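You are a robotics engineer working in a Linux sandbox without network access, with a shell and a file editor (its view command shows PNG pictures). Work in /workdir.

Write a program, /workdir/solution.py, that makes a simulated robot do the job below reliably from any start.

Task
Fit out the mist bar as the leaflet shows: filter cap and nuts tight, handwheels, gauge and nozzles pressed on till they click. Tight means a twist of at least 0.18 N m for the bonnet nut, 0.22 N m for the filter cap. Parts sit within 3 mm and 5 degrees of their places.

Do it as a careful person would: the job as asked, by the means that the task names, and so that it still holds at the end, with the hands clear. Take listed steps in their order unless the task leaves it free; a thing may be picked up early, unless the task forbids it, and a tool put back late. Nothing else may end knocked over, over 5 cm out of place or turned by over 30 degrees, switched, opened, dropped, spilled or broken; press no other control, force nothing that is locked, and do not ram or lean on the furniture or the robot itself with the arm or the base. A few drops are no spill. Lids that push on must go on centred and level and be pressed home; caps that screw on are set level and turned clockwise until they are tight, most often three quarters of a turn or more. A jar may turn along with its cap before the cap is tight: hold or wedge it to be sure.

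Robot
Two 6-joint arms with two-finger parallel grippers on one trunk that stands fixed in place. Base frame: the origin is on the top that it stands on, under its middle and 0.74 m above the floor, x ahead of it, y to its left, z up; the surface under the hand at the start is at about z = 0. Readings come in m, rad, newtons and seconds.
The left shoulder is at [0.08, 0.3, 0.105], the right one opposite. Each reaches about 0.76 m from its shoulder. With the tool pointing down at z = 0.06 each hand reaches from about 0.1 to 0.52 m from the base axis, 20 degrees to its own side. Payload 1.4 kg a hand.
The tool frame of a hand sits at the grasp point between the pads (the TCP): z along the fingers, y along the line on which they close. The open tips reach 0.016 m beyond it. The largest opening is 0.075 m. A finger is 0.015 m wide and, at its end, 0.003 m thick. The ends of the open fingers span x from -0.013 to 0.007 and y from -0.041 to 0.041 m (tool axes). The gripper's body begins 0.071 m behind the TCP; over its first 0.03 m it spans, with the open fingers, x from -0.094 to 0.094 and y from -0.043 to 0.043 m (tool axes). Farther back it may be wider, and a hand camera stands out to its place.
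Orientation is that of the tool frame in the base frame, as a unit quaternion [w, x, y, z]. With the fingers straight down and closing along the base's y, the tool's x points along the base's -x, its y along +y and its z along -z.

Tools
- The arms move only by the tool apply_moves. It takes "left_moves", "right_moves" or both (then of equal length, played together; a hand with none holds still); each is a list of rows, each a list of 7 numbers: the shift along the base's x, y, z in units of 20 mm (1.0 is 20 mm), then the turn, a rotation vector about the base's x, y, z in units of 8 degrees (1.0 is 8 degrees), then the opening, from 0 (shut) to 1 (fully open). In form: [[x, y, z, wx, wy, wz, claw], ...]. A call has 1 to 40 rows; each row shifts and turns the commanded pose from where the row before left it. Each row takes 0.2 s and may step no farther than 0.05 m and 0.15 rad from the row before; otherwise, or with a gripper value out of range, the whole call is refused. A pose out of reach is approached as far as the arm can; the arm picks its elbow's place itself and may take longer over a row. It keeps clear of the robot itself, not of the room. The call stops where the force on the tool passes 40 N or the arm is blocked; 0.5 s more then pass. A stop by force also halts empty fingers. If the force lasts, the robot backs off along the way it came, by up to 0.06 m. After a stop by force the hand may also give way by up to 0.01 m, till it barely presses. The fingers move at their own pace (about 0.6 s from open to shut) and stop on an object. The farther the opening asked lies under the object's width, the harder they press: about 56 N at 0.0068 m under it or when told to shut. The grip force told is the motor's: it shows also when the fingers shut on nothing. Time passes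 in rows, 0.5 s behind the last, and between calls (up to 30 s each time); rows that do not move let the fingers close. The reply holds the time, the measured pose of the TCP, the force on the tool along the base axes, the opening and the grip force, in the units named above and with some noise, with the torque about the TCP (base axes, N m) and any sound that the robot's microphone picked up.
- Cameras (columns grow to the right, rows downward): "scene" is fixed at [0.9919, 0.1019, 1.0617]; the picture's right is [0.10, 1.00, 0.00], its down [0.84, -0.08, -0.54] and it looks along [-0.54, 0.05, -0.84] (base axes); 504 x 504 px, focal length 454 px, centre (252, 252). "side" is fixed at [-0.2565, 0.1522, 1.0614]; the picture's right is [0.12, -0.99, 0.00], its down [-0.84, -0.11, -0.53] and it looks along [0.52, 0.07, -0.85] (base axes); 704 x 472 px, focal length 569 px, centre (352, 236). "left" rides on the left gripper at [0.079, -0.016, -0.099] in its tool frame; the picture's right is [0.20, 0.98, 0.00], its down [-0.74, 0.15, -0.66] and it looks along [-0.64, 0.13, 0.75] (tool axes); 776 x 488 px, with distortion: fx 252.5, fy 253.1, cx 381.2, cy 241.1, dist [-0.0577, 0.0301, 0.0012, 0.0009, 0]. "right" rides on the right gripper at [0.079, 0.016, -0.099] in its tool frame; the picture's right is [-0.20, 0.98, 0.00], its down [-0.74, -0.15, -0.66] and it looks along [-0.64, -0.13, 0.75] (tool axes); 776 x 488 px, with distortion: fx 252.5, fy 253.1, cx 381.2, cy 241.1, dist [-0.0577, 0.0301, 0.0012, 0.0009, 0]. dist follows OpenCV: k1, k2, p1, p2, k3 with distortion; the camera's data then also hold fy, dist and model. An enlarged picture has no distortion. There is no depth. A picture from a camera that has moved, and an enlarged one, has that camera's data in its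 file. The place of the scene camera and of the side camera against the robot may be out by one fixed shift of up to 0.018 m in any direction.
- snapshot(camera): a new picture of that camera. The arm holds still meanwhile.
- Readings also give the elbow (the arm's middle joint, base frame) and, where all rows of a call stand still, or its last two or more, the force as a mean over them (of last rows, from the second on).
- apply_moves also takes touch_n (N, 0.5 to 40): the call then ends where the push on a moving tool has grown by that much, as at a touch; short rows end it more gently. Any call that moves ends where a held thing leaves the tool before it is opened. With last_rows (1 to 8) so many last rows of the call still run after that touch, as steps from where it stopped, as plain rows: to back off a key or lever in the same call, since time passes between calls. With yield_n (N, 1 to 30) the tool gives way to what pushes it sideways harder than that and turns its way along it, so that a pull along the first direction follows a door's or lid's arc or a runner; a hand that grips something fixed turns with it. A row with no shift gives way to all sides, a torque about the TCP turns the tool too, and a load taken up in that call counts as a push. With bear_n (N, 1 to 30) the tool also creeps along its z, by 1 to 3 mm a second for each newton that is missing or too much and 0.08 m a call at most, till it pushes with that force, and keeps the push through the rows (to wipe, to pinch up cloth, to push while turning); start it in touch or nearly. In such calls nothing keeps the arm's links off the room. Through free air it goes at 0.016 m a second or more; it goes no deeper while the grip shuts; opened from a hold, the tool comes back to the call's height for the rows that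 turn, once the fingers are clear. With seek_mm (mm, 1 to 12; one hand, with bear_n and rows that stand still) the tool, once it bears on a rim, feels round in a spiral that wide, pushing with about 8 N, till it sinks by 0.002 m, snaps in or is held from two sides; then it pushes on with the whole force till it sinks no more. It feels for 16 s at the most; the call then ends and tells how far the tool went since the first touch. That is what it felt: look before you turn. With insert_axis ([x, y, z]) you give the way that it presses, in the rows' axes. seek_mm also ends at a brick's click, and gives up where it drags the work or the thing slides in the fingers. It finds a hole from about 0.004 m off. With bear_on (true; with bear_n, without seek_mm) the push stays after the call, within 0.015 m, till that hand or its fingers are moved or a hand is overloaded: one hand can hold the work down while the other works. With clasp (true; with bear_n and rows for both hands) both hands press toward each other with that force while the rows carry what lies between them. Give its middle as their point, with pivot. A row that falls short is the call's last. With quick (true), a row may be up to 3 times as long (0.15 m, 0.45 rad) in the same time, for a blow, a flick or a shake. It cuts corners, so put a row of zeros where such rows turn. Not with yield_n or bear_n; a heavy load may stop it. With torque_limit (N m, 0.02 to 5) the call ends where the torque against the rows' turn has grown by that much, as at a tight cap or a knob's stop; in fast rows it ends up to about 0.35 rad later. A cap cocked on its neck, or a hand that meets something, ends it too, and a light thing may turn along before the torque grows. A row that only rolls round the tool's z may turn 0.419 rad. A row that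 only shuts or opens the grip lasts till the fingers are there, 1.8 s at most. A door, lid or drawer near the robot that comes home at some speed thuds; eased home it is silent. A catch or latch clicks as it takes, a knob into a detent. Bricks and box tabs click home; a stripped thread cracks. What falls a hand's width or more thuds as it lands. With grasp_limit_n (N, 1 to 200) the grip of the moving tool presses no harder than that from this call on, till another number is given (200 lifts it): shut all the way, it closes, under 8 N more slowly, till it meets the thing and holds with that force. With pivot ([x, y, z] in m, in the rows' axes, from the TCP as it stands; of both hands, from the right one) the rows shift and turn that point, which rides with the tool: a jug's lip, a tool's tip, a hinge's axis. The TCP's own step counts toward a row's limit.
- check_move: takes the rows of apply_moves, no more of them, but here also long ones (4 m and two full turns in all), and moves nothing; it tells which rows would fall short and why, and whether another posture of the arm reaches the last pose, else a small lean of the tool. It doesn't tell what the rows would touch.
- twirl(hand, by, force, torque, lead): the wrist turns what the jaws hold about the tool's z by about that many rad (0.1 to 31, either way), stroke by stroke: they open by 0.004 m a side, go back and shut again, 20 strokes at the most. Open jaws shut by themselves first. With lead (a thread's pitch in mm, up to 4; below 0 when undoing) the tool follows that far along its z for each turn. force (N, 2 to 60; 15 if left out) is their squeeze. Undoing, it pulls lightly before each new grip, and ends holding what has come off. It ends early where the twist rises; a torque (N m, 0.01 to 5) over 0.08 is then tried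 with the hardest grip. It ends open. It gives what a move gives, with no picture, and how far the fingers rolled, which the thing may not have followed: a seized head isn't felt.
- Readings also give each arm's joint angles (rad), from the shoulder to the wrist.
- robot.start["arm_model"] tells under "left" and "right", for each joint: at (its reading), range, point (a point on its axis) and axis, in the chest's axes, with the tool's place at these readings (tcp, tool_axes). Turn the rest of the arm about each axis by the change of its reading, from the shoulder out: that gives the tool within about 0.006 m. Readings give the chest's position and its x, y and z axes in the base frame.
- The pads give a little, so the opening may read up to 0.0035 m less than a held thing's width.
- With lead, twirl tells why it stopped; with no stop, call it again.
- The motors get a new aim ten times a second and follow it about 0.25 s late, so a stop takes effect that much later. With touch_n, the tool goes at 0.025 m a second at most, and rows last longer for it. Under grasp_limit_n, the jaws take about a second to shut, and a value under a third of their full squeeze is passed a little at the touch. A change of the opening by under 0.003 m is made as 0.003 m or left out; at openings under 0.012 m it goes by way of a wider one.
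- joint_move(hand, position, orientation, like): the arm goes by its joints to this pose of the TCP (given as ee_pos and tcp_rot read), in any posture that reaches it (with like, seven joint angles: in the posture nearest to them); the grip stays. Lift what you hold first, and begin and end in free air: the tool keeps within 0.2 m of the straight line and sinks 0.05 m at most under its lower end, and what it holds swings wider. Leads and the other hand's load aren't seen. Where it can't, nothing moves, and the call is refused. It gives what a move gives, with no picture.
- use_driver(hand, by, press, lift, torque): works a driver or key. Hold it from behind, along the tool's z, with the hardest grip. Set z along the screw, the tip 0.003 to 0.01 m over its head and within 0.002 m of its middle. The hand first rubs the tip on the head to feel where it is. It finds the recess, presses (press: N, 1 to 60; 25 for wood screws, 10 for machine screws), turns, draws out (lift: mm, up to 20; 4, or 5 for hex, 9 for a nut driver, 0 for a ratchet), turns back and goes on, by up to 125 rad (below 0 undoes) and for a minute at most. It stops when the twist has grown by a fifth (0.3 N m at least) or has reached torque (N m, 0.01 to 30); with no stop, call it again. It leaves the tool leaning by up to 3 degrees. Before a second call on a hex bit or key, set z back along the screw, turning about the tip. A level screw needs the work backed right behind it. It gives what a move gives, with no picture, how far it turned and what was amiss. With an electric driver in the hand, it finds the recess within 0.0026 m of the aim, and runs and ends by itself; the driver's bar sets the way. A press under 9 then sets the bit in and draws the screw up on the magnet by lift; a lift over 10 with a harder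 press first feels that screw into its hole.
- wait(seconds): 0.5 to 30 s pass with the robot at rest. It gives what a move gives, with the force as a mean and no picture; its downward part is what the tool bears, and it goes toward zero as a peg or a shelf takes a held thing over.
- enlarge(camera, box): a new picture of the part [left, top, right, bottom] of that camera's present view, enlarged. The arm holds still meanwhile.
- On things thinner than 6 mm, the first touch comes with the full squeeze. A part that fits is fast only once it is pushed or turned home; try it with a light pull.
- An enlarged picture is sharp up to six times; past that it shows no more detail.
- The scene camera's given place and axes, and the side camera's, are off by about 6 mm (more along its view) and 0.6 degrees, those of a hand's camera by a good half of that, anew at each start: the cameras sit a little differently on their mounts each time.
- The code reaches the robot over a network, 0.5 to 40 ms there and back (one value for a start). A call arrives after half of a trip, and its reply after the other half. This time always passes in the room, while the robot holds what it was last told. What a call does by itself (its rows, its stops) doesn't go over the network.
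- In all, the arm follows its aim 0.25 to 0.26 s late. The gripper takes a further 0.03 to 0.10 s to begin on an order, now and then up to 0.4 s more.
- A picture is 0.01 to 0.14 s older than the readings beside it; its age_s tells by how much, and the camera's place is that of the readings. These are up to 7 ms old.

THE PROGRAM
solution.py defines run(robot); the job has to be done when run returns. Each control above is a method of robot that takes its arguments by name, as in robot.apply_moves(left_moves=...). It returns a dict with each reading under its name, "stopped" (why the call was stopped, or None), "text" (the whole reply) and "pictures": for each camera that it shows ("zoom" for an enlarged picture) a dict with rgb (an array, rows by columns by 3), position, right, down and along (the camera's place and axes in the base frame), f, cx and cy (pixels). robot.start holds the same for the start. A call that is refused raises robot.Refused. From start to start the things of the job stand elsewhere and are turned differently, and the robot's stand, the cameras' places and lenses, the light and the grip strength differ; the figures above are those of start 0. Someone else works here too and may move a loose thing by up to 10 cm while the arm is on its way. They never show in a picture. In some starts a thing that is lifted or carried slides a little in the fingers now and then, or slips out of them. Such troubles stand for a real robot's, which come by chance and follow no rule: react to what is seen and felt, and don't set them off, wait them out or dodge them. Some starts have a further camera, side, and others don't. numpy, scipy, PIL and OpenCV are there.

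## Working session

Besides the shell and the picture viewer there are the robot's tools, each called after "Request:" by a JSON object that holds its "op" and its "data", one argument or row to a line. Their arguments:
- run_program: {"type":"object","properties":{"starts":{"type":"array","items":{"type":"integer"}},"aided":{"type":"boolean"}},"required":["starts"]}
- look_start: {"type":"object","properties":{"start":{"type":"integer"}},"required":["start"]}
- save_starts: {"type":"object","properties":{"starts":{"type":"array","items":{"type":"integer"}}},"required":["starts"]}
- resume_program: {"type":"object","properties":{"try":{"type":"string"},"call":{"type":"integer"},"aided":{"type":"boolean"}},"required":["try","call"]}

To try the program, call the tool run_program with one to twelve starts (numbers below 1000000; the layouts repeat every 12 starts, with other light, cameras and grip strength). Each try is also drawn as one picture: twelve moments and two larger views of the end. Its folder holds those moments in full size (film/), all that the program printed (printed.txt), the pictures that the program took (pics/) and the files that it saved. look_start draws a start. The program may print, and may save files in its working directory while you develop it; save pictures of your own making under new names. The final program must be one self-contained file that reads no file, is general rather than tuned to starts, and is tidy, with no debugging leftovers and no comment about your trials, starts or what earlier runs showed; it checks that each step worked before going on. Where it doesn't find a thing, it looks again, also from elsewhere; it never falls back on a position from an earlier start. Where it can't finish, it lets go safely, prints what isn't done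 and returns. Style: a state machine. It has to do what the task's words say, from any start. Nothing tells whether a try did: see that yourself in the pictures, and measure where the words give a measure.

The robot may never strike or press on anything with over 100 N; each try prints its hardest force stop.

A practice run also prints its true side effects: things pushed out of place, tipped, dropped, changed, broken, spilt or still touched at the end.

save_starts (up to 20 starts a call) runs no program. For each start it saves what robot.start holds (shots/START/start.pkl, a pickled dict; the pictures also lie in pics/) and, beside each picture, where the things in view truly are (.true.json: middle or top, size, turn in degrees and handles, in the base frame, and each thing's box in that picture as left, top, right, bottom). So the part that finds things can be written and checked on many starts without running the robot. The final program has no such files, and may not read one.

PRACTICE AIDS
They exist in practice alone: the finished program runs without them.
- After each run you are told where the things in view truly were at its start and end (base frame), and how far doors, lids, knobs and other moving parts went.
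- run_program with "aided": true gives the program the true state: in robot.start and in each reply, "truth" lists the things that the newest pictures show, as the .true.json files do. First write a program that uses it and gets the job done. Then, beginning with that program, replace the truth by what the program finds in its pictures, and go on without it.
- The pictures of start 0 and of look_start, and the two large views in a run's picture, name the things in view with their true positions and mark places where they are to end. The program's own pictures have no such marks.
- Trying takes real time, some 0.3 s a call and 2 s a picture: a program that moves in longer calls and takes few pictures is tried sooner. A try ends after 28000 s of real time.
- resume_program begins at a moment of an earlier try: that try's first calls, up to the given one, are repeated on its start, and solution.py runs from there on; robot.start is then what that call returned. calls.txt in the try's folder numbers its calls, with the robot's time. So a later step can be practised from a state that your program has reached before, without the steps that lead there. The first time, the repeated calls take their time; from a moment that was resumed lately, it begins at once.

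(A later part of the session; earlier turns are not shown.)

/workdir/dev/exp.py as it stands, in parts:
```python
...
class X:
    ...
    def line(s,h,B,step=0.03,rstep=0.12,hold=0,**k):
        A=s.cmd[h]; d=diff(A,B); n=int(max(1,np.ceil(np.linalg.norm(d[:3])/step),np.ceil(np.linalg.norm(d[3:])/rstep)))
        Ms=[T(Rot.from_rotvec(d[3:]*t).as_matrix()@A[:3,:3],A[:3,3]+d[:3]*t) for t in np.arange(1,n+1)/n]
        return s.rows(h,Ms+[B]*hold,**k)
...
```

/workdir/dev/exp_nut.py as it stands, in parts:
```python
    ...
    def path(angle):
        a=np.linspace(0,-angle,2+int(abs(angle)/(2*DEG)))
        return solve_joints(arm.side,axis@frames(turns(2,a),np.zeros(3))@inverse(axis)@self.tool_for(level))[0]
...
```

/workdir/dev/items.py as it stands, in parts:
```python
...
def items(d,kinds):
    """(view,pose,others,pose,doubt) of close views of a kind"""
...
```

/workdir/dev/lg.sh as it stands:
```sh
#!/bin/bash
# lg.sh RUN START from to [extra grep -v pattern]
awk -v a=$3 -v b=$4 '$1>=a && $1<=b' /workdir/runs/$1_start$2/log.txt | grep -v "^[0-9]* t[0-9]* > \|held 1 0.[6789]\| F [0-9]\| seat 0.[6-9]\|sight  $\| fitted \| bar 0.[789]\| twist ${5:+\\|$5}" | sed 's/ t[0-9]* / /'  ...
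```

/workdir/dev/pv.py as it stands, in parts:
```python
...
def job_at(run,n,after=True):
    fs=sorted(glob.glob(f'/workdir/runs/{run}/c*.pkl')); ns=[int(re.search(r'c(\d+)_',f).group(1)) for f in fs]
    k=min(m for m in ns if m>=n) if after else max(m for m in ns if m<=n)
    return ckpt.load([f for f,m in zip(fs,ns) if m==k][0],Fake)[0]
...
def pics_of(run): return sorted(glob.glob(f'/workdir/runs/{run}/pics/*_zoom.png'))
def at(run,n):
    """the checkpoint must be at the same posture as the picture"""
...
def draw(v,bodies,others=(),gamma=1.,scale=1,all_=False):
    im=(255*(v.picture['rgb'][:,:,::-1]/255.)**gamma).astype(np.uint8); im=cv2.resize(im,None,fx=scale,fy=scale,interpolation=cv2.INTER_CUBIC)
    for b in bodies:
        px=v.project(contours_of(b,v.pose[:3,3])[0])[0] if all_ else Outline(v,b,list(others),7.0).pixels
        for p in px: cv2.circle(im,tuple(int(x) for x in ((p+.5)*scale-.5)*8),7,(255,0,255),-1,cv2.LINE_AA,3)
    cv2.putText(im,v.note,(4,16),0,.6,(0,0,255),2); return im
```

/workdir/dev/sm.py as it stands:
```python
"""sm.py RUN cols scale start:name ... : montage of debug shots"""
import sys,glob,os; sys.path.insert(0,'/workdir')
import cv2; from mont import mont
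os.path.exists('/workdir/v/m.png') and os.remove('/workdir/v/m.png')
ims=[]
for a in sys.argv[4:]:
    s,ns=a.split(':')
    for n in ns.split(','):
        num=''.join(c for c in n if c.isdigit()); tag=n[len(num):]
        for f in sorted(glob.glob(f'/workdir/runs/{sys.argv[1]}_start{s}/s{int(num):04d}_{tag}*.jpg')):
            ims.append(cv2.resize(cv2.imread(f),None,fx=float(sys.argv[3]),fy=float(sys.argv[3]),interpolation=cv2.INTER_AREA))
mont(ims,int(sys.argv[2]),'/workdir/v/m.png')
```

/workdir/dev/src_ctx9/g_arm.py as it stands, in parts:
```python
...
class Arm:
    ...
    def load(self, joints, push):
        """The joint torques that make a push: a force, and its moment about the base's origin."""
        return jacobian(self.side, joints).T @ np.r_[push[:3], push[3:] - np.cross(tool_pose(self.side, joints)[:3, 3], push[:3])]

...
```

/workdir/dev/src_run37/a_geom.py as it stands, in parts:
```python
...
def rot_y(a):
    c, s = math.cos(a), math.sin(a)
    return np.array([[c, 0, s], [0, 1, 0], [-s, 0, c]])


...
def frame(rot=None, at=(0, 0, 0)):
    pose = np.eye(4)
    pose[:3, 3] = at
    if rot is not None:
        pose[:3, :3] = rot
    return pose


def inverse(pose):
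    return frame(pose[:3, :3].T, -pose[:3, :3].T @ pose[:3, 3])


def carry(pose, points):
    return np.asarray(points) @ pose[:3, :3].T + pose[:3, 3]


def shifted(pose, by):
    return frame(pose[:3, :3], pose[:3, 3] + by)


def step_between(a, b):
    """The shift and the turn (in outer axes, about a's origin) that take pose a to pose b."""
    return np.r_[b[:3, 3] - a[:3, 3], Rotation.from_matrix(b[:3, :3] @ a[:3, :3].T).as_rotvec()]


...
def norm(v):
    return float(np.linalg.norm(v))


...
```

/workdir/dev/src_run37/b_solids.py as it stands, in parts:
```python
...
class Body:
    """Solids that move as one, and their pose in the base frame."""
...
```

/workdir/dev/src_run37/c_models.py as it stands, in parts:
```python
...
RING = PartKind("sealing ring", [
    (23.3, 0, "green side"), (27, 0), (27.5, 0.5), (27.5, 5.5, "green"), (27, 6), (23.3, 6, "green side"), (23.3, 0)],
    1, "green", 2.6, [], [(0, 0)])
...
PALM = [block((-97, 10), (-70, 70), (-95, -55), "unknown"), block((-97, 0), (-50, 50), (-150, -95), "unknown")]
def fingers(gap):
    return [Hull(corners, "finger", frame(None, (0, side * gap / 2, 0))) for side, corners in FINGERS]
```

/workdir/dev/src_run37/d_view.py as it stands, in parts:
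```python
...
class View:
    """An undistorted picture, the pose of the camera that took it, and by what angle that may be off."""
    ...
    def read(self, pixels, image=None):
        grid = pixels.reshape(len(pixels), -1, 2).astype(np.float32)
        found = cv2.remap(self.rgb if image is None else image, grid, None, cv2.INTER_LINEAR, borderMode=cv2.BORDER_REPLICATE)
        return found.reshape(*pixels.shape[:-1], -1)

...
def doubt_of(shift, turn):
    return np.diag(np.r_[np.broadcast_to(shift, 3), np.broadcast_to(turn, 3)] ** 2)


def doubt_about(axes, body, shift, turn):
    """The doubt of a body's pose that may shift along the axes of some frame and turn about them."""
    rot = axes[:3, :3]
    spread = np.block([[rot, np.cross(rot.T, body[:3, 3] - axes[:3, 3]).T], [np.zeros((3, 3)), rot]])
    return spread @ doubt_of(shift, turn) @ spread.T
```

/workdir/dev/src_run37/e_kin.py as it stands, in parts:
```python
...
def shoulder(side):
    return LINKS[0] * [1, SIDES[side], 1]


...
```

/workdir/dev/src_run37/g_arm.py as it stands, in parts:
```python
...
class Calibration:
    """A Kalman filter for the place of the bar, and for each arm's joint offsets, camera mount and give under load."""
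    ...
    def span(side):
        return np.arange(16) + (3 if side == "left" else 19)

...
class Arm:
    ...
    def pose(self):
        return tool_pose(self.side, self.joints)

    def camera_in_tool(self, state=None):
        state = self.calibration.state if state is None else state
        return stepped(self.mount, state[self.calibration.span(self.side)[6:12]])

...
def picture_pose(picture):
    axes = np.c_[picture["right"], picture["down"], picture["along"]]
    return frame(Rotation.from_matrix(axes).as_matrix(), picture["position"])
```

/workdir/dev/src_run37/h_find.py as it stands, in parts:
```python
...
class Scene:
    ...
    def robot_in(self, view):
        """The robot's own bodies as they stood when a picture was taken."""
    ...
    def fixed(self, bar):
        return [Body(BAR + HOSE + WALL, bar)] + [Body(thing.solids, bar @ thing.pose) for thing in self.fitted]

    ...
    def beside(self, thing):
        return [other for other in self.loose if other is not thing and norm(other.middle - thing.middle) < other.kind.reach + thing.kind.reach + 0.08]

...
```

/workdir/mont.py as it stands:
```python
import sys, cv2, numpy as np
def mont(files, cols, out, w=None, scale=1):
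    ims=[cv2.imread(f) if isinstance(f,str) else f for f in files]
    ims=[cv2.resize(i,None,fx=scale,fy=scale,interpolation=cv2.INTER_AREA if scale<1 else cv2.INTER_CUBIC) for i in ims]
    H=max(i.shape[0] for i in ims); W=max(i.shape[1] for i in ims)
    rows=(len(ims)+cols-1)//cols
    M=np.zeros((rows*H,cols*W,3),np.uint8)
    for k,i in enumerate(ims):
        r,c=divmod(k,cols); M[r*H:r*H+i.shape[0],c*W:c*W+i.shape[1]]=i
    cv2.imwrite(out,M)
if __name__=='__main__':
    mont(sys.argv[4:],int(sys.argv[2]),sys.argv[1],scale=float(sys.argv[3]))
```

View /workdir/v/m.png

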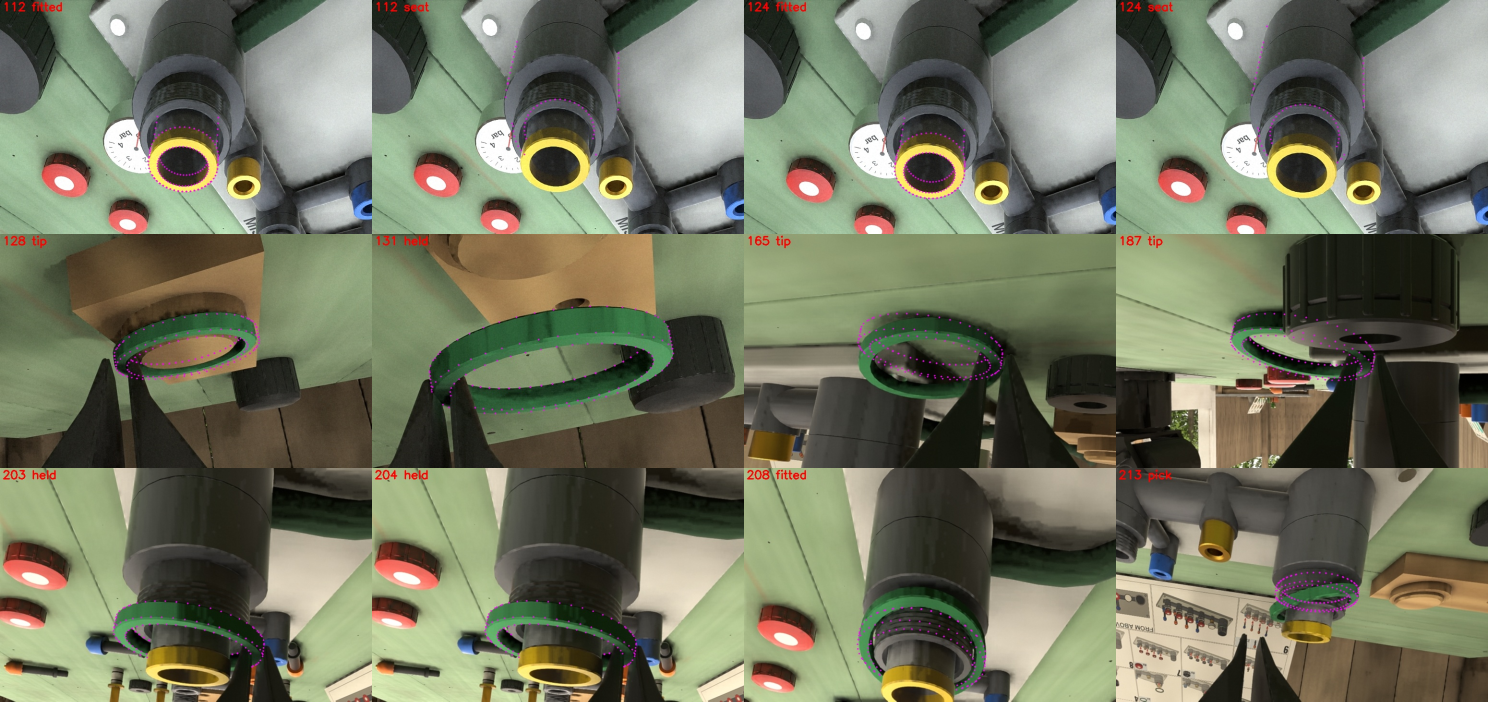

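```bash
cd /workdir && sed -i 's/\\|sight  \$\\|/\\|sight  $\\|/' dev/lg.sh; cat > dev/ev.sh <<'EOF'
#!/bin/bash
# ev.sh RUN START from to : events only
awk -v a=$3 -v b=$4 '$1>=a && $1<=b' /workdir/runs/$1_start$2/log.txt | grep -a -E "MOVE|MISSED|LOST|BAULK|SET|LEAVE|LOOSEN|NOT|GIVE|REFUSED|CRASH|INSPECT| gap |ring tip|ring down|cut short|no move|rethink:${5:+|$5}" | sed -e 's/ t[0-9]* / /' -e 's/ h \[[^]]*\]//' -e 's/ force [0-9.]* / /' -e 's/skew 0 //' -e 's/\.[0-9]\+\([] ]\)/\1/g' -e 's/array//g' | uniq -f1 | cut -c1-105
EOF
chmod +x dev/ev.sh; dev/ev.sh 037 19 53 286; echo; dev/ev.sh 037 21 110 220
```

```text
53 MOVE filter screen [615 429 31] left tilt 37 cost 2 seat [-135.  0. 40]
61 gap 0 width 30 [0 0 0 0 -2 0. ]
61 MISSED
64 MOVE filter screen [624. 433 26] left tilt 37 cost 2 seat [-135.  0. 40]
71 gap 0 width 30 [0 -0 0 -1 -2 -1]
71 MISSED
74 NOT THERE
78 no move for filter screen [([660.0764, 443.0981,  14])]
81 MOVE filter screen [659 451. 14] left tilt -60 cost 14 table [397 537 0. ]
86 gap 30 width 30 [0. -0 0. -0. -0. -0]
88 rethink: cost 0 8.16
100 NOT THERE
104 MOVE filter screen [403 534 31] left tilt 30 cost 2 seat [-135.  0. 40]
111 gap 0 width 30 [1 0 1 2 -7. -1]
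111 MISSED
114 MOVE filter screen [406 542 27] left tilt 30 cost 2 seat [-135.  0. 40]
121 gap 0 width 30 [0 0. 0. 0 -0 -0. ]
121 MISSED
124 MOVE filter screen [442 553 26] left tilt 30 cost 2 seat [-135.  0. 40]
127 MOVE filter screen [436 566 27] left tilt 30 cost 2 seat [-135.  0. 40]
136 gap 29 width 30 [0. 0. 0. 0. 0. 0.]
143 BAULK
144 rethink: cost 1 8.69
175 INSPECT filter screen felt True seen True [0 -0 0] [0 -0] TRUE [2. 4.] z[ 40. 102.] yaw -129 tilt 180
175 MOVE sealing ring [741 361 27] left tilt 57 cost 9 seat [-135.  0. 66]
178 NOT THERE
183 no move for sealing ring []
188 MOVE sealing ring [757. 361. 31] left tilt 60 cost 13 seat [-135.  0. 66]
193 NOT THERE
198 no move for sealing ring []
210 MOVE sealing ring [756. 361 31. ] left tilt 57 cost 10 seat [-135.  0. 66]
213 NOT THERE
218 MOVE sealing ring [756. 361 30] left tilt 60 cost 13 seat [-135.  0. 66]
221 NOT THERE
226 MOVE sealing ring [745 361 22] left tilt 42 skew 45 cost 17 table [414 449 0. ]
245 ring tip [0 1 -3]
247 gap 0 width 4 [0 -1. 1 -3 -6 -4]
247 MISSED
250 NOT THERE
254 no move for sealing ring []
286 GIVE UP ['sealing ring', 'filter cap']
286 MOVE cartridge [101 -129 29] left tilt 15 cost 0 seat [0. 0. 40]

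119 ring tip [0 0 -2. ]
121 gap 5 width 4 [1 -0 2. -0 -11. 0. ]
123 rethink: cost 2 8
133 MOVE sealing ring [400 589 1] left tilt 39 cost 2 seat [-135.  0. 66]
150 ring tip [0 -0 -1]
152 gap 4 width 4 [0 0 0 0 -0 0. ]
172 ring down [-0 -0 19 -80 22. ] tip 2.17
181 INSPECT sealing ring felt False seen False [0. 0. 0.] [0. 0.] TRUE [ 1. 12.] z[68. 92.] yaw 175 tilt 
181 LOOSEN
182 MOVE sealing ring [560 284. 69] left tilt 42 cost 4 seat [-135.  0. 66]
185 MOVE sealing ring [559 301 69] left tilt 39 cost 2 seat [-135.  0. 66]
188 NOT THERE
192 MOVE sealing ring [569. 275 68] left tilt 39 cost 2 seat [-135.  0. 66]
195 NOT THERE
199 MOVE sealing ring [555 307 67] left tilt 39 cost 2 seat [-135.  0. 66]
202 MOVE sealing ring [563 292 67] left tilt 42 cost 4 seat [-135.  0. 66]
205 MOVE sealing ring [558 280 67] left tilt 42 cost 4 seat [-135.  0. 66]
208 MOVE sealing ring [558 301. 67] left tilt 39 cost 3 seat [-135.  0. 66]
211 MOVE sealing ring [558 280 67] left tilt 42 cost 4 seat [-135.  0. 66]
214 MOVE sealing ring [556 302 67] left tilt 39 cost 3 seat [-135.  0. 66]
217 MOVE sealing ring [562 284 67] left tilt 42 cost 4 seat [-135.  0. 66]
220 MOVE sealing ring [563 295 67] left tilt 42 cost 3 seat [-135.  0. 66]
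220 GIVE UP ['sealing ring', 'filter cap']
220 MOVE cartridge [386 240 29] left tilt 15 cost 0 seat [0. 0. 40]
```

```bash
cd /workdir && awk '$1>=53 && $1<=64' runs/037_start19/log.txt | grep -v "> " | cut -c1-120 | tail -12;  awk '$1>=175 && $1<=180' runs/037_start19/log.txt | grep -v "> " | cut -c1-120 | tail -6; ls runs/037_start19/s0[012]*jpg | xargs -n1 basename | tr '\n' ' ' | sed 's/.jpg//g'; python dev/sm.py 037 4 0.48 19:56,67,107,117,178,193,213,246
```

```text
53 t142 known 4 []
53 t142 MOVE filter screen [615.9 429.2 31.1] left tilt 37.5 h [0. 0. 62.] skew 0 cost 2.74 seat [-135.  0. 40.2]
59 t165 again filter screen 0 0 0.433 [0. 0. 0.]
59 t165 again filter screen 0.012 0.9 0.948 [-5.6 1.5 -5.7]
59 t165 seen [-5.8 1.3 -5.7] blur 1.18 arm off [7.3 0.8 10.3 5.5 -12.5 5.6]
60 t170 down [-0.4 1.2 0.4 5.7 -0. -0.4]
61 t173 gap 0 width 30.6 force 0.1 [0.5 0.2 0.2 0.7 -2.1 0. ]
61 t173 MISSED
64 t177 again filter screen 0 0 0.0835 [0. 0. 0.]
64 t177 again filter screen 0.012 0.786 0.957 [13.8 2.8 1. ]
64 t177 MOVE filter screen [624. 433.3 26.4] left tilt 37.5 h [0. 0. 62.] skew 0 cost 2.77 seat [-135.  0. 40.2]
175 t372 FITTED filter screen
175 t372 MOVE sealing ring [741.7 361.4 27.7] left tilt 57 h [0. -25.4 3. ] skew 0 cost 9.45 seat [-135.  0. 66.2]
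178 t377 again sealing ring 0 0 -0.368 [0. 0. 0.]
178 t377 again sealing ring 0.012 0 0.444 [-7.4 2.9 0. ]
178 t377 again sealing ring None 0 0.436 [-6.5 13. 0.1]
178 t377 NOT THERE
s0059_pick s0067_pick s0069_pick s0084_pick s0088_held s0090_held s0107_pick s0109_pick s0117_pick s0119_pick s0127_pick s0130_pick s0138_held s0141_held s0141_seat s0143_held s0143_seat s0147_held s0147_seat s0149_held s0149_seat s0175_fitted s0175_seat s0178_pick s0193_pick s0213_pick s0221_pick s0229_pick s0246_tip s0293_pick s0295_pick 
```

View /workdir/v/m.png

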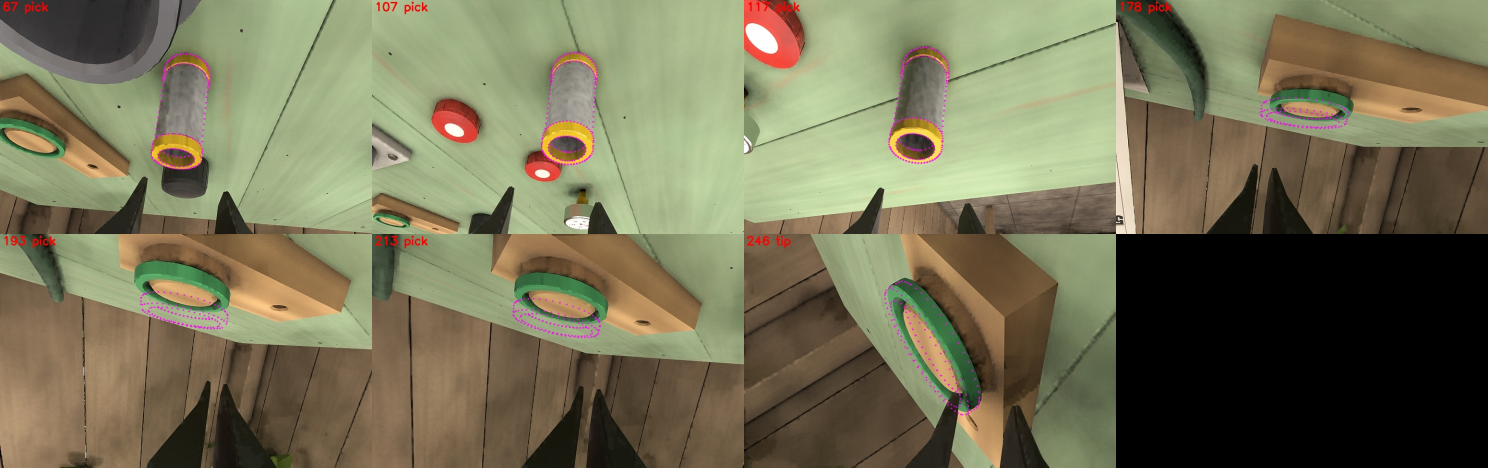

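```bash
cd /workdir && cat dev/pv.py; for s in 12 13 14 15 16 17 18 19 20 21 22 23; do grep -a "bar views" runs/037_start$s/log.txt | tr -d "', " | cut -c1-60; done | tr '\n' ' '; cat > dev/t71.py <<'EOF'
from pv import *
import glob
for s in range(12,24):
    f=sorted(glob.glob(f'/workdir/runs/037_start{s}/c*_choose.pkl'))
    for ff in (f[0],f[-1]):
        job,name,n=ckpt.load(ff,Fake); st=job.scene.calibration.state; side=0 if st[1]>0 else 1; own=st[3+16*side:19+16*side]; sd=np.sqrt(np.diag(job.scene.calibration.doubt))[3+16*side:19+16*side]
        if s in (12,14,19,21): print(s,'LR'[side],np.round(own*1e3).astype(int), np.round(own[12:]*1e3,1))
print(np.round(sd*1e3,1))
EOF
cd dev; python t71.py
```

```text
"""Views of a run from its pics/ folder and checkpoints: at(run, n) -> job, view (the picture taken at call n)"""
from t23 import *
import json,re,glob
from mont import mont
def job_at(run,n,after=True):
    fs=sorted(glob.glob(f'/workdir/runs/{run}/c*.pkl')); ns=[int(re.search(r'c(\d+)_',f).group(1)) for f in fs]
    k=min(m for m in ns if m>=n) if after else max(m for m in ns if m<=n)
    return ckpt.load([f for f,m in zip(fs,ns) if m==k][0],Fake)[0]
def pic_near(run,pose):
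    best=None
    for f in sorted(glob.glob(f'/workdir/runs/{run}/pics/*_zoom.json')):
        j=json.load(open(f)); d=norm(np.array(j['position'])-pose[:3,3])+.1*norm(np.array(j['along'])-pose[:3,2])
        if best is None or d<best[0]-1e-9: best=(d,f,j)
    return best
def pics_of(run): return sorted(glob.glob(f'/workdir/runs/{run}/pics/*_zoom.png'))
def at(run,n):
    """the checkpoint must be at the same posture as the picture"""
    job=job_at(run,n); arm=job.move.arm; sc=job.scene
    shot_=cv2.resize(cv2.imread(sorted(glob.glob(f'/workdir/runs/{run}/s{n:04d}_*.jpg'))[0]),(97,61),interpolation=cv2.INTER_AREA).astype(float)
    raw=tool_pose(arm.side,arm.read)@arm.mount; c=[]
    for f in pics_of(run):
        j=json.load(open(f[:-3]+'json'))
        if norm(np.array(j['position'])-raw[:3,3])<.04: c.append((np.abs(cv2.resize(cv2.imread(f),(97,61),interpolation=cv2.INTER_AREA)-shot_).mean(),f,j))
    _,f,j=min(c,key=lambda x:x[0]); j['rgb']=cv2.imread(f)[:,:,::-1]
    v=View(j,arm.camera(arm.read+arm.play)@(inverse(raw)@picture_pose(j) if norm(np.array(j['position'])-raw[:3,3])>.001 else np.eye(4))); v.arm,v.reading,v.gap,v.zoom=arm,arm.read+arm.play,arm.gap,j['f']/253; v.other_joints=sc.other(arm).joints; v.note=str(n)
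    return job,v
def draw(v,bodies,others=(),gamma=1.,scale=1,all_=False):
    im=(255*(v.picture['rgb'][:,:,::-1]/255.)**gamma).astype(np.uint8); im=cv2.resize(im,None,fx=scale,fy=scale,interpolation=cv2.INTER_CUBIC)
    for b in bodies:
        px=v.project(contours_of(b,v.pose[:3,3])[0])[0] if all_ else Outline(v,b,list(others),7.0).pixels
        for p in px: cv2.circle(im,tuple(int(x) for x in ((p+.5)*scale-.5)*8),7,(255,0,255),-1,cv2.LINE_AA,3)
    cv2.putText(im,v.note,(4,16),0,.6,(0,0,255),2); return im
44t105barviews[lllllllrrrrrrr]of14 46t101barviews[lllllllrrrrrrr]of14 43t94barviews[lllllllrrrrrrr]of14 44t100barviews[rrrrrrrlllllll]of14 46t96barviews[rrrrrrrlllllll]of14 44t93barviews[rrrrrrrlllllll]of14 45t93barviews[rrrrrrrllllll]of14 43t95barviews[lllllrrrrrrr]of14 44t92barviews[rrrrrrrlllllll]of14 44t98barviews[lllllllrrrrrr]of14 45t100barviews[rrrrrrrlllllll]of14 44t96barviews[rrrrrrrlllllll]of14 12 L [ -8  -3  -5  -4 -13  65   2  -1  -8  -5  -2   1   0   1   0   0] [0.3 1.5 0.3 0.2]
12 L [ -7  -1  -6  -4 -14  65   2  -1  -8  -5  -1   2   0   2   1   2] [0.3 1.6 0.6 2.4]
14 L [ 18 -15  11  29  18 -25   7  -4  -4  -2   6   5   2   1   4  11] [ 1.5  1.1  4.3 11.4]
14 L [ 15 -14  15  26  15 -26   7  -4  -4  -2   7   3   1   1   5   9] [0.9 0.9 5.2 9.5]
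19 L [ 10  14  16 -23  13  11   0   1  -5   3   2   5   0   1   5  -3] [-0.   1.1  4.6 -3. ]
19 L [ 11  12  15 -13  10  11  -1   1  -3   4   1   5   0   1   2  -4] [ 0.   0.6  2.  -3.8]
21 L [ 27  -1   4  39  14 -30  -1  -1   6  -3   3   1   0   1  -3  10] [ 0.3  1.  -2.6  9.6]
21 L [ 26  -1   6  37  13 -31  -1  -1   6  -4   3   0   0   1   0   7] [ 0.3  0.6 -0.2  7.4]
[1.3 2.1 3.2 1.2 0.7 2.6 0.1 0.3 0.2 0.7 0.7 2.5 0.2 0.5 1.2 2.1]
```

```bash
cd /workdir/dev && cat > t72.py <<'EOF'
from pv import *
ims=[]
for run,n in [('037_start19',59),('037_start19',69),('037_start19',109),('037_start19',119),('037_start19',130),('037_start19',178)]:
    job,v=at(run,n); sc=job.scene; t=job.move.thing; arm=job.move.arm
    others=sc.robot_in(v)+sc.fixed(sc.bar)+sc.beside(t)
    p=t.pose
    if t.kind is RING: p=shifted(p,(-.0,0,-.008))
    for _ in range(2):
        f=Fit(v,Body(t.solids,p),others,doubt_of(np.array([20,20,20])*MM,np.array([1,1,1])*DEG),.006); p=f.pose
    print(n,t.kind.name,'est',np.round(t.middle*1e3,1),'free',np.round(carry(f.pose,t.kind.middle)*1e3,1),round(f.match,2),'cam',np.round(v.pose[:3,3]*1e3),'q',np.round(arm.joints,2))
    tool=v.pose@inverse(arm.camera_in_tool())
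    ims.append(draw(v,[Body(t.solids,f.pose),Body(fingers(v.gap),tool)],scale=.6))
mont(ims,3,'/workdir/v/m.png')
EOF
python t72.py; sed -n '/^SCREEN/,/^GAUGE/p' ../src/c_models.py | cut -c1-220 | head -30
```

```text
59 filter screen est [610.2 430.6  25.4] free [610.4 430.6  25.2] 0.9 cam [488. 461. 140.] q [0.31 0.9  0.67 1.   0.37 0.54]
69 filter screen est [621.6 428.1  25.2] free [621.8 428.2  25. ] 0.9 cam [516. 350. 132.] q [ 0.18  0.83  0.85  0.83 -0.21 -0.27]
109 filter screen est [396.1 538.5  28. ] free [396.1 538.6  27.9] 0.92 cam [275. 501. 149.] q [0.67 0.25 1.68 0.74 0.24 0.44]
119 filter screen est [415.6 536.   27.7] free [414.4 537.   27.7] 0.81 cam [452. 415. 149.] q [ 0.47  0.49  1.31  1.17 -0.51 -1.24]
130 filter screen est [436.4 568.   27.8] free [436.5 568.   27.7] 0.84 cam [319. 617. 150.] q [0.72 0.64 1.09 1.22 0.48 1.19]
178 sealing ring est [741.7 361.4  27.7] free [745.3 364.6  21.8] 0.64 cam [606. 396.  58.] q [0.18 1.13 0.59 0.49 0.58 0.43]
SCREEN = PartKind("filter screen", [
    (0, 0, "yellow"), (15, 0), (15.4, 0.5), (15.4, 6.8), (14.6, 6.8, "mesh"), (14.6, 55.3, "yellow"), (15.4, 55.3), (15.4, 61.5),
    (15, 62), (11.3, 62, "brass bore"), (11.3, 55, "bore"), (11.3, 20), (0, 20)], 1, "yellow", 4, [(15.3, 0, 62)], [(0, 0), (90, 15.4)])
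RING = PartKind("sealing ring", [
    (23.3, 0, "green side"), (27, 0), (27.5, 0.5), (27.5, 5.5, "green"), (27, 6), (23.3, 6, "green side"), (23.3, 0)],
    1, "green", 2.6, [], [(0, 0)])
CAP = PartKind("filter cap", [(22, 0, "black"), (27.2, 0), (27.2, 31), (26, 35.4, "black top"), (20.3, 38.4), (0, 38.4)],
               1, "dark", 22, [(27.2, 0, 31)], [(0, 0), (180, 38.4), (90, 27.2)])
CARTRIDGE = PartKind("cartridge", [
    (0, 0, "steel"), (7, 0), (8, 1), (8, 6.3, "rubber"), (8, 8.2, "steel"), (8, 18.2, "rubber"), (8, 20.1, "steel"), (8, 25.6, "brass"),
    (11.3, 25.6), (11.3, 28.7), (5.9, 28.7), (5.9, 56.7), (4.6, 58), (0, 58)], 4, "yellow", 7, [(5.9, 29, 57), (8, 1, 25)], [(0, 0), (82.6, 7.9)])
NUT = PartKind("bonnet nut", [(13, 0, "black"), (18.1, 0), (18.1, 15, "black top"), (17.1, 16), (6.6, 16, "black"), (6.6, 12), (13, 12), (13, 0)],
               4, "dark", 10, [(18.1, 0, 15)], [(0, 0), (180, 16), (90, 18.1)])
WHEEL = PartKind("handwheel", [(6, 0, "red side"), (19, 0), (19, 12.7, "red"), (17.1, 15), (8, 15, "white"), (0, 15)],
                 4, "red", 7, [(19, 0, 12.7)], [(0, 0), (180, 15), (90, 19)])
GAUGE = PartKind("gauge", [
```

View /workdir/v/m.png

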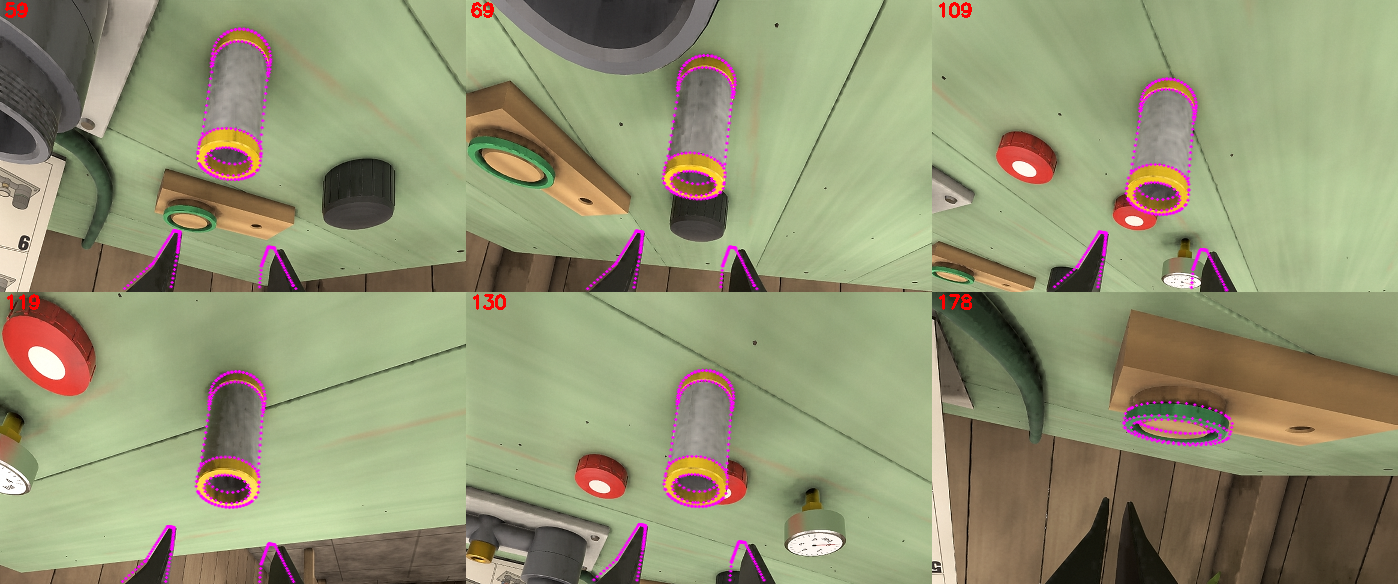

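```bash
cd /workdir && cat > dev/t73.py <<'EOF'
import re,sys,numpy as np
for s in range(12,24):
    L=open(f'/workdir/runs/{sys.argv[1]}_start{s}/log.txt').read().splitlines(); out={'left':[],'right':[]}; st=0
    for l in L:
        if ' MOVE ' in l: side='left' if ' left ' in l else 'right'; kind=l.split('MOVE ')[1].split(' [')[0]
        if ' gap ' in l: st=1
        elif st and ' held ' in l:
            st=0; v=np.array(l.split('[')[1].split(']')[0].split(),float)
            if float(l.split()[4])>.6: out[side].append(v)
    print(s,*(f'{k[0]} n{len(v)} med {np.round(np.median(v,0)[:3],1)} sd {np.round(np.std(v,0)[:3],1)}' for k,v in out.items() if v))
EOF
python dev/t73.py 037; python - <<'EOF'
import pickle
L=pickle.load(open('/workdir/runs/037_start19/log.pkl','rb'))['log']
for e in L:
    if e['n'] in (58,60,61,136): print(e['n'],e['name'],{k:(v if k!='left_moves' else (len(v),v[-1][-1])) for k,v in e['args'].items()},{k[5:]:e['r'][k] for k in ('left_finger_gap','left_grasp_force','left_ee_pos','left_contact_force')},e['r']['text'][:90].replace('\n',' '))
EOF
awk '$1>=136 && $1<=138' runs/037_start19/log.txt | cut -c1-100
```

```text
12 l n17 med [ 0.   0.  -0.5] sd [1.5 0.3 3.4] r n3 med [ 0.6 -0.5 -1.3] sd [0.7 0.4 1. ]
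13 l n16 med [-0.2  0.  -0.2] sd [0.8 0.3 1.2] r n7 med [ 0.7 -0.1 -0.5] sd [1.  0.5 1.3]
14 l n16 med [ 0.   0.  -0.1] sd [0.9 0.4 0.9] r n4 med [ 0.2 -0.5 -0.6] sd [0.8 0.6 1.2]
15 l n1 med [ 0.9  0.5 -0.2] sd [0. 0. 0.] r n17 med [ 0.2 -0.1 -0.3] sd [0.7 0.4 1.6]
16 l n4 med [ 0.1 -0.   0.2] sd [0.4 0.3 0.5] r n18 med [-0.2 -0.1 -0.2] sd [1.4 0.5 3.6]
17 l n1 med [0.3 0.3 0. ] sd [0. 0. 0.] r n11 med [-0.1  0.1 -0.3] sd [0.7 0.5 0.5]
18 r n19 med [-0.1 -0.2 -0.2] sd [0.8 0.4 0.9]
19 l n22 med [ 0.2  1.2 -1.6] sd [1.5 0.8 1.7] r n1 med [-1.  -1.8  2.4] sd [0. 0. 0.]
20 r n19 med [ 0.4  0.  -0.4] sd [0.7 0.5 1.4]
21 l n18 med [ 0.2 -0.1 -0.4] sd [2.7 1.7 2.5] r n2 med [ 1.8  0.9 -1.4] sd [0.4 0.2 1.2]
22 l n1 med [ 0.  -0.3  0.2] sd [0. 0. 0.] r n14 med [ 0.4  0.3 -0.8] sd [1.3 0.5 0.6]
23 l n2 med [0.2 0.2 0.8] sd [0.8 0.4 0.1] r n19 med [ 0.5  0.  -0.2] sd [0.8 0.5 0.9]
58 apply_moves {'left_moves': (28, 0.584)} {'finger_gap': 0.0441, 'grasp_force': 0.1, 'ee_pos': [0.6127, 0.4311, 0.1208], 'contact_force': [-4.9, -3.4, -2.2]} time_s: 164.8 left_ee_pos: [0.6127, 0.4311, 0.1208] left_tcp_rot: [0.327, 0.162, 0.93, -0.
60 apply_moves {'left_moves': (19, 0.584)} {'finger_gap': 0.0441, 'grasp_force': 0.1, 'ee_pos': [0.6067, 0.4319, 0.0769], 'contact_force': [2.7, 1.3, 0.7]} time_s: 169.8 left_ee_pos: [0.6067, 0.4319, 0.0769] left_tcp_rot: [0.321, 0.164, 0.932, -0
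61 apply_moves {'left_moves': (3, 0.0), 'grasp_limit_n': 25} {'finger_gap': 0.0, 'grasp_force': 0.1, 'ee_pos': [0.6072, 0.432, 0.0772], 'contact_force': [1.5, 0.6, -0.1]} time_s: 172.7 left_ee_pos: [0.6072, 0.432, 0.0772] left_tcp_rot: [0.321, 0.164, 0.932, -0.
136 apply_moves {'left_moves': (3, 0.0), 'grasp_limit_n': 25} {'finger_gap': 0.0296, 'grasp_force': 22.1, 'ee_pos': [0.4344, 0.5698, 0.0752], 'contact_force': [2.7, 1.5, 0.7]} time_s: 309.1 left_ee_pos: [0.4344, 0.5698, 0.0752] left_tcp_rot: [0.25, 0.25, 0.934, -0.0
136 t309 gap 29.6 width 30.6 force 22.1 [0. 0. 0. 0. 0. 0.]
138 t312 held 1 0.84 183 [0.8 1.3 0.4 3.6 -9.6 0.9]
138 t312 sight  
138 t312 > bring
```

```bash
cd /workdir/dev && cat ../src/d_view.py | sed -n '/^class Fit/,/^class Backdrop/p' | head -80; cat > t74.py <<'EOF'
from pv import *
ims=[]
for s in (19,):
    run=f'037_start{s}'; job=job_at(run,40); sc=job.scene
    for f in pics_of(run)[:30]:
        j=json.load(open(f[:-3]+'json')); 
        if abs(j['f']/253-1)<.01: continue
        j['rgb']=cv2.imread(f)[:,:,::-1]; P=picture_pose(j)
        print(os.path.basename(f),round(j['f']),round(j['cx']),round(j['cy']),np.round(P[:3,3],2),end=' | ')
EOF
python t74.py
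```

```text
class Fit:
    """Moves a body till its outline lies on the picture's edges. `doubt` is the covariance of its
    pose beforehand (shift, then turn about its origin). Gives the pose, the share of the outline
    that was found (`match`) and what the picture alone tells about the pose (`knowledge`, an
    information matrix, and `evidence`, its product with the step from the pose beforehand)."""

    def __init__(self, view, body, others, doubt, reach, guess=None):
        self.pose, self.match, self.points, self.knowledge = body.pose, 0.0, 0, np.zeros((6, 6))
        self.evidence = np.zeros(6)
        moving, firmness = Body(body.solids, body.pose if guess is None else guess), np.linalg.inv(doubt)
        outline = Outline(view, moving, others)
        if len(outline.index) < 8:
            return
        scale = view.f / np.median(view.project(outline.points)[1])
        pixels = max(reach * scale, 2.0)
        if pixels > 5:
            offset = outline.across @ outline.best_shift(view, pixels)
            self.solve(view, moving, body.pose, firmness, outline, offset, outline.weight, 2.0)
            pixels = max(pixels / 2.5, 4.0)
        for size in (pixels, pixels * 0.7, max(pixels * 0.4, 2.5), 2.5, 2.0):
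            outline = Outline(view, moving, others)
            if len(outline.index) < 8:
                return
            offset, clear = outline.search(view, size)
            left = self.solve(view, moving, body.pose, firmness, outline, offset, clear * outline.weight, max(size / 3, 0.7))
        good = clear * (np.abs(left) < max(1.2, 0.5 * MM * scale))
        self.pose, self.points = moving.pose, float(outline.weight @ good)
        self.match = self.points / outline.weight.sum()
        self.outline, self.left, self.clear = outline, left, clear

    def solve(self, view, moving, start, firmness, outline, offset, weight, spread):
        pixels, depth = view.project(outline.points)
        pull = np.c_[outline.across, -((pixels - view.centre) * outline.across).sum(1) / view.f]
        pull = pull * (view.f / depth)[:, None] @ view.pose[:3, :3].T
        slope = np.c_[pull, np.cross(outline.points - moving.pose[:3, 3], pull)]
        done, step = step_between(start, moving.pose), np.zeros(6)
        trust = weight / max(1.0, math.sqrt(weight.sum() / 20)) / max(spread, 0.15 * MM * view.f / np.median(depth)) ** 2
        for _ in range(5):
            robust = trust / (1 + ((offset - slope @ step) / spread) ** 2) ** 1.5
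            self.knowledge = slope.T @ (slope * robust[:, None])
            step = np.linalg.solve(self.knowledge + firmness, slope.T @ (robust * offset) - firmness @ done)
        self.evidence = (self.knowledge + firmness) @ (done + step)
        moving.pose = stepped(moving.pose, step)
        return offset - slope @ step


def doubt_of(shift, turn):
    return np.diag(np.r_[np.broadcast_to(shift, 3), np.broadcast_to(turn, 3)] ** 2)


def doubt_about(axes, body, shift, turn):
    """The doubt of a body's pose that may shift along the axes of some frame and turn about them."""
    rot = axes[:3, :3]
    spread = np.block([[rot, np.cross(rot.T, body[:3, 3] - axes[:3, 3]).T], [np.zeros((3, 3)), rot]])
    return spread @ doubt_of(shift, turn) @ spread.T
004_zoom.png 246 384 242 [0.07 0.28 0.28] | 005_zoom.png 246 384 242 [ 0.07 -0.29  0.28] | 007_zoom.png 471 623 449 [0.24 0.29 0.33] | 008_zoom.png 904 404 183 [0.24 0.29 0.33] | 011_zoom.png 273 417 214 [0.43 0.37 0.35] | 012_zoom.png 949 406 208 [0.43 0.37 0.35] | 015_zoom.png 246 384 242 [0.35 0.38 0.38] | 016_zoom.png 949 406 208 [0.35 0.38 0.38] | 019_zoom.png 271 352 266 [0.23 0.09 0.39] | 021_zoom.png 385 177 378 [ 0.27 -0.01  0.27] | 024_zoom.png 246 384 242 [0.48 0.27 0.31] | 026_zoom.png 445 81 437 [0.31 0.41 0.44] | 032_zoom.png 510 750 501 [0.23 0.11 0.4 ] | 033_zoom.png 907 376 196 [0.23 0.11 0.4 ] | 035_zoom.png 740 -168 572 [ 0.1  -0.19  0.29] | 036_zoom.png 900 362 189 [ 0.1  -0.19  0.29] | 039_zoom.png 710 592 698 [ 0.2  -0.14  0.37] | 040_zoom.png 899 362 188 [ 0.2  -0.14  0.37] | 042_zoom.png 661 767 650 [ 0.17 -0.18  0.55] | 046_zoom.png 308 452 302 [ 0.36 -0.    0.23] | 049_zoom.png 1001 255 854 [ 0.17 -0.21  0.4 ] | 052_zoom.png 1159 542 749 [ 0.32 -0.29  0.34] | 058_zoom.png 246 384 242 [ 0.11 -0.05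  0.4 ] | 059_zoom.png 633 567 584 [ 0.11 -0.05  0.4 ] | 062_zoom.png 246 384 242 [0.33 0.47 0.52] | 063_zoom.png 632 137 615 [0.33 0.47 0.52] | 066_zoom.png 246 384 242 [0.14 0.14 0.36] | 069_zoom.png 246 384 242 [ 0.41 -0.05  0.42] | 076_zoom.png 475 373 467 [0.49 0.46 0.15] | 082_zoom.png 481 372 473 [0.48 0.46 0.14] | 
```

```bash
cd /workdir/dev && cat > t74.py <<'EOF'
from pv import *
def finger_views(run,side_arm,sc):
    out=[]
    for f in pics_of(run)[:26]:
        j=json.load(open(f[:-3]+'json'))
        if 780<j['f']<1080 and abs(j['cx']-388)<75 and 120<j['cy']<280: out.append((f,j))
    return out
if __name__=='__main__':
  ims=[]
  for s in (19,):
    run=f'037_start{s}'; job=job_at(run,40); sc=job.scene
    for k,(f,j) in enumerate(finger_views(run,None,sc)[:3]):
        arm=sc.arms[0]; j['rgb']=cv2.imread(f)[:,:,::-1]; v=View(j,arm.camera_in_tool()); v.note=os.path.basename(f)
        ims.append(draw(v,[Body(fingers(OPEN),np.eye(4))],[Body(PALM,np.eye(4))],gamma=.7,scale=.9))
        fit=Fit(v,Body(fingers(OPEN),np.eye(4)),[Body(PALM,np.eye(4))],doubt_about(v.pose,np.eye(4),4*MM,.006),.01); print(fit.match,fit.points,step_between(np.eye(4),fit.pose)*1e3)
  mont(ims,2,'/workdir/v/m.png')
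EOF
python t74.py; grep -n -A12 "^def fingers" ../src/c_models.py | cut -c1-200
```

```text
0.0 0 [0. 0. 0. 0. 0. 0.]
0.0 0 [0. 0. 0. 0. 0. 0.]
0.0 0 [0. 0. 0. 0. 0. 0.]
112:def fingers(gap):
113-    return [Hull(corners, "finger", frame(None, (0, side * gap / 2, 0))) for side, corners in FINGERS]
```

View /workdir/v/m.png

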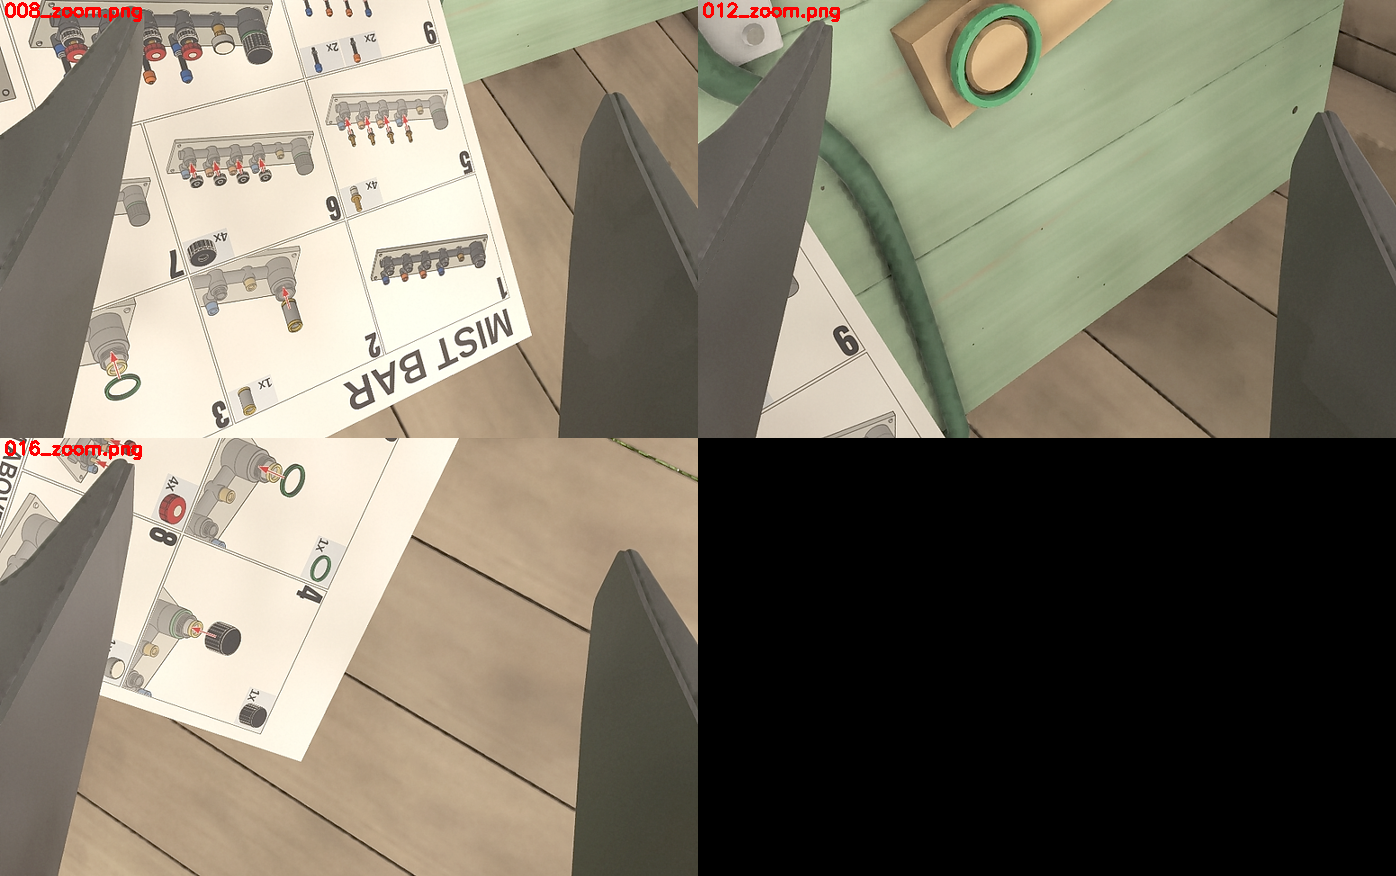

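```bash
cd /workdir/dev && cat > t74.py <<'EOF'
from pv import *
T0=frame(rot_y(math.pi),(0,0,1.))
def finger_views(run):
    out=[]
    for f in pics_of(run)[:26]:
        j=json.load(open(f[:-3]+'json'))
        if 780<j['f']<1180 and abs(j['cx']-388)<75 and 100<j['cy']<300: j['rgb']=cv2.imread(f)[:,:,::-1]; out.append((f,j))
    return out
if __name__=='__main__':
  ims=[]
  for s in range(12,24):
    run=f'037_start{s}'; job=job_at(run,40); sc=job.scene
    arms=sorted(sc.arms,key=lambda arm: norm(shoulder(arm.side)-sc.bar[:3,3])); fv=finger_views(run); line=[]
    for k,(f,j) in enumerate(fv[:6]):
        arm=arms[k//3]; v=View(j,T0@arm.camera_in_tool()); v.note=f'{s} '+os.path.basename(f)
        fit=Fit(v,Body(fingers(OPEN),T0),[Body(PALM,T0)],doubt_about(v.pose,T0,4*MM,.006),.002)
        fit2=Fit(v,Body(fingers(OPEN),T0),[Body(PALM,T0)],doubt_about(v.pose,T0,4*MM,.006),.012)
        line.append(f'{fit.match:.2f}/{fit2.match:.2f}')
        if s==19 and k in (0,1): ims.append(draw(v,[Body(fingers(OPEN),T0)],[Body(PALM,T0)],gamma=.7,scale=.8))
    st=sc.calibration.state; print(s,len(fv),' '.join(line),*[np.round(st[Calibration.span(a.side)[6:12]]*1e3).astype(int) for a in arms])
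  mont(ims,2,'/workdir/v/m.png')
EOF
python t74.py
```

```text
12 6 0.95/0.95 0.98/0.98 0.93/0.93 0.97/0.97 0.74/0.74 0.95/0.95 [ 2 -1 -8 -5 -2  1] [ 0 -3  9 -5 -5 -4]
13 6 0.90/0.91 1.00/1.00 0.92/0.92 0.94/0.94 0.87/0.87 0.97/0.97 [-1  0 -3 -1 -7 -3] [-2  0  2  5  5  4]
14 6 0.98/0.98 0.68/0.68 0.73/0.73 0.72/0.72 0.97/0.97 0.98/0.98 [ 7 -4 -4 -2  6  5] [ 3 -1  0  4  2  1]
15 6 0.95/0.95 0.89/0.89 0.94/0.93 0.90/0.90 0.98/0.99 0.96/0.96 [ 0  4  1  2 -4  1] [-1 -4 -5  2 -1  4]
16 6 0.90/0.90 0.95/0.95 0.98/0.98 0.75/0.74 0.88/0.88 0.95/0.95 [-2 -1  1 -2  4  2] [-4 -1  3  0 -1 -5]
17 6 0.98/0.98 0.97/0.97 0.95/0.95 0.99/0.99 0.87/0.87 0.97/0.97 [-1  0  0  4 -1 -1] [ 1  0  5  3 -6 -3]
18 6 0.86/0.86 0.91/0.91 0.98/0.98 0.74/0.74 0.89/0.89 0.91/0.92 [ 1  4  4  6 -4 -2] [ 1 -2 -2  0  4 -1]
19 6 0.49/0.48 0.50/0.52 0.50/0.98 0.69/0.69 0.96/0.96 0.93/0.93 [ 0  1 -5  3  2  5] [ 1 -2  1 -3 -1  2]
20 6 0.97/0.98 0.96/0.97 0.94/0.95 0.96/0.96 0.98/0.98 0.92/0.92 [-5 -3  0  4  0  7] [-5  3  2 -2 -2  8]
21 6 0.99/0.99 0.92/0.92 0.84/0.84 1.00/1.00 0.84/0.84 0.99/0.99 [-1 -1  6 -3  3  1] [ 1  3  0  2 -5 -8]
22 6 0.99/0.99 0.90/0.90 0.89/0.89 0.98/0.98 0.86/0.86 0.99/0.99 [ 2  2 -4 -2  3  2] [ 4  1 -4 -2  1 -2]
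23 6 0.98/0.98 0.99/0.99 0.98/0.98 0.99/0.99 0.76/0.76 0.60/0.60 [ 2 -4 -4  7 -5  6] [-3 -4  0 -2  1 -1]
```

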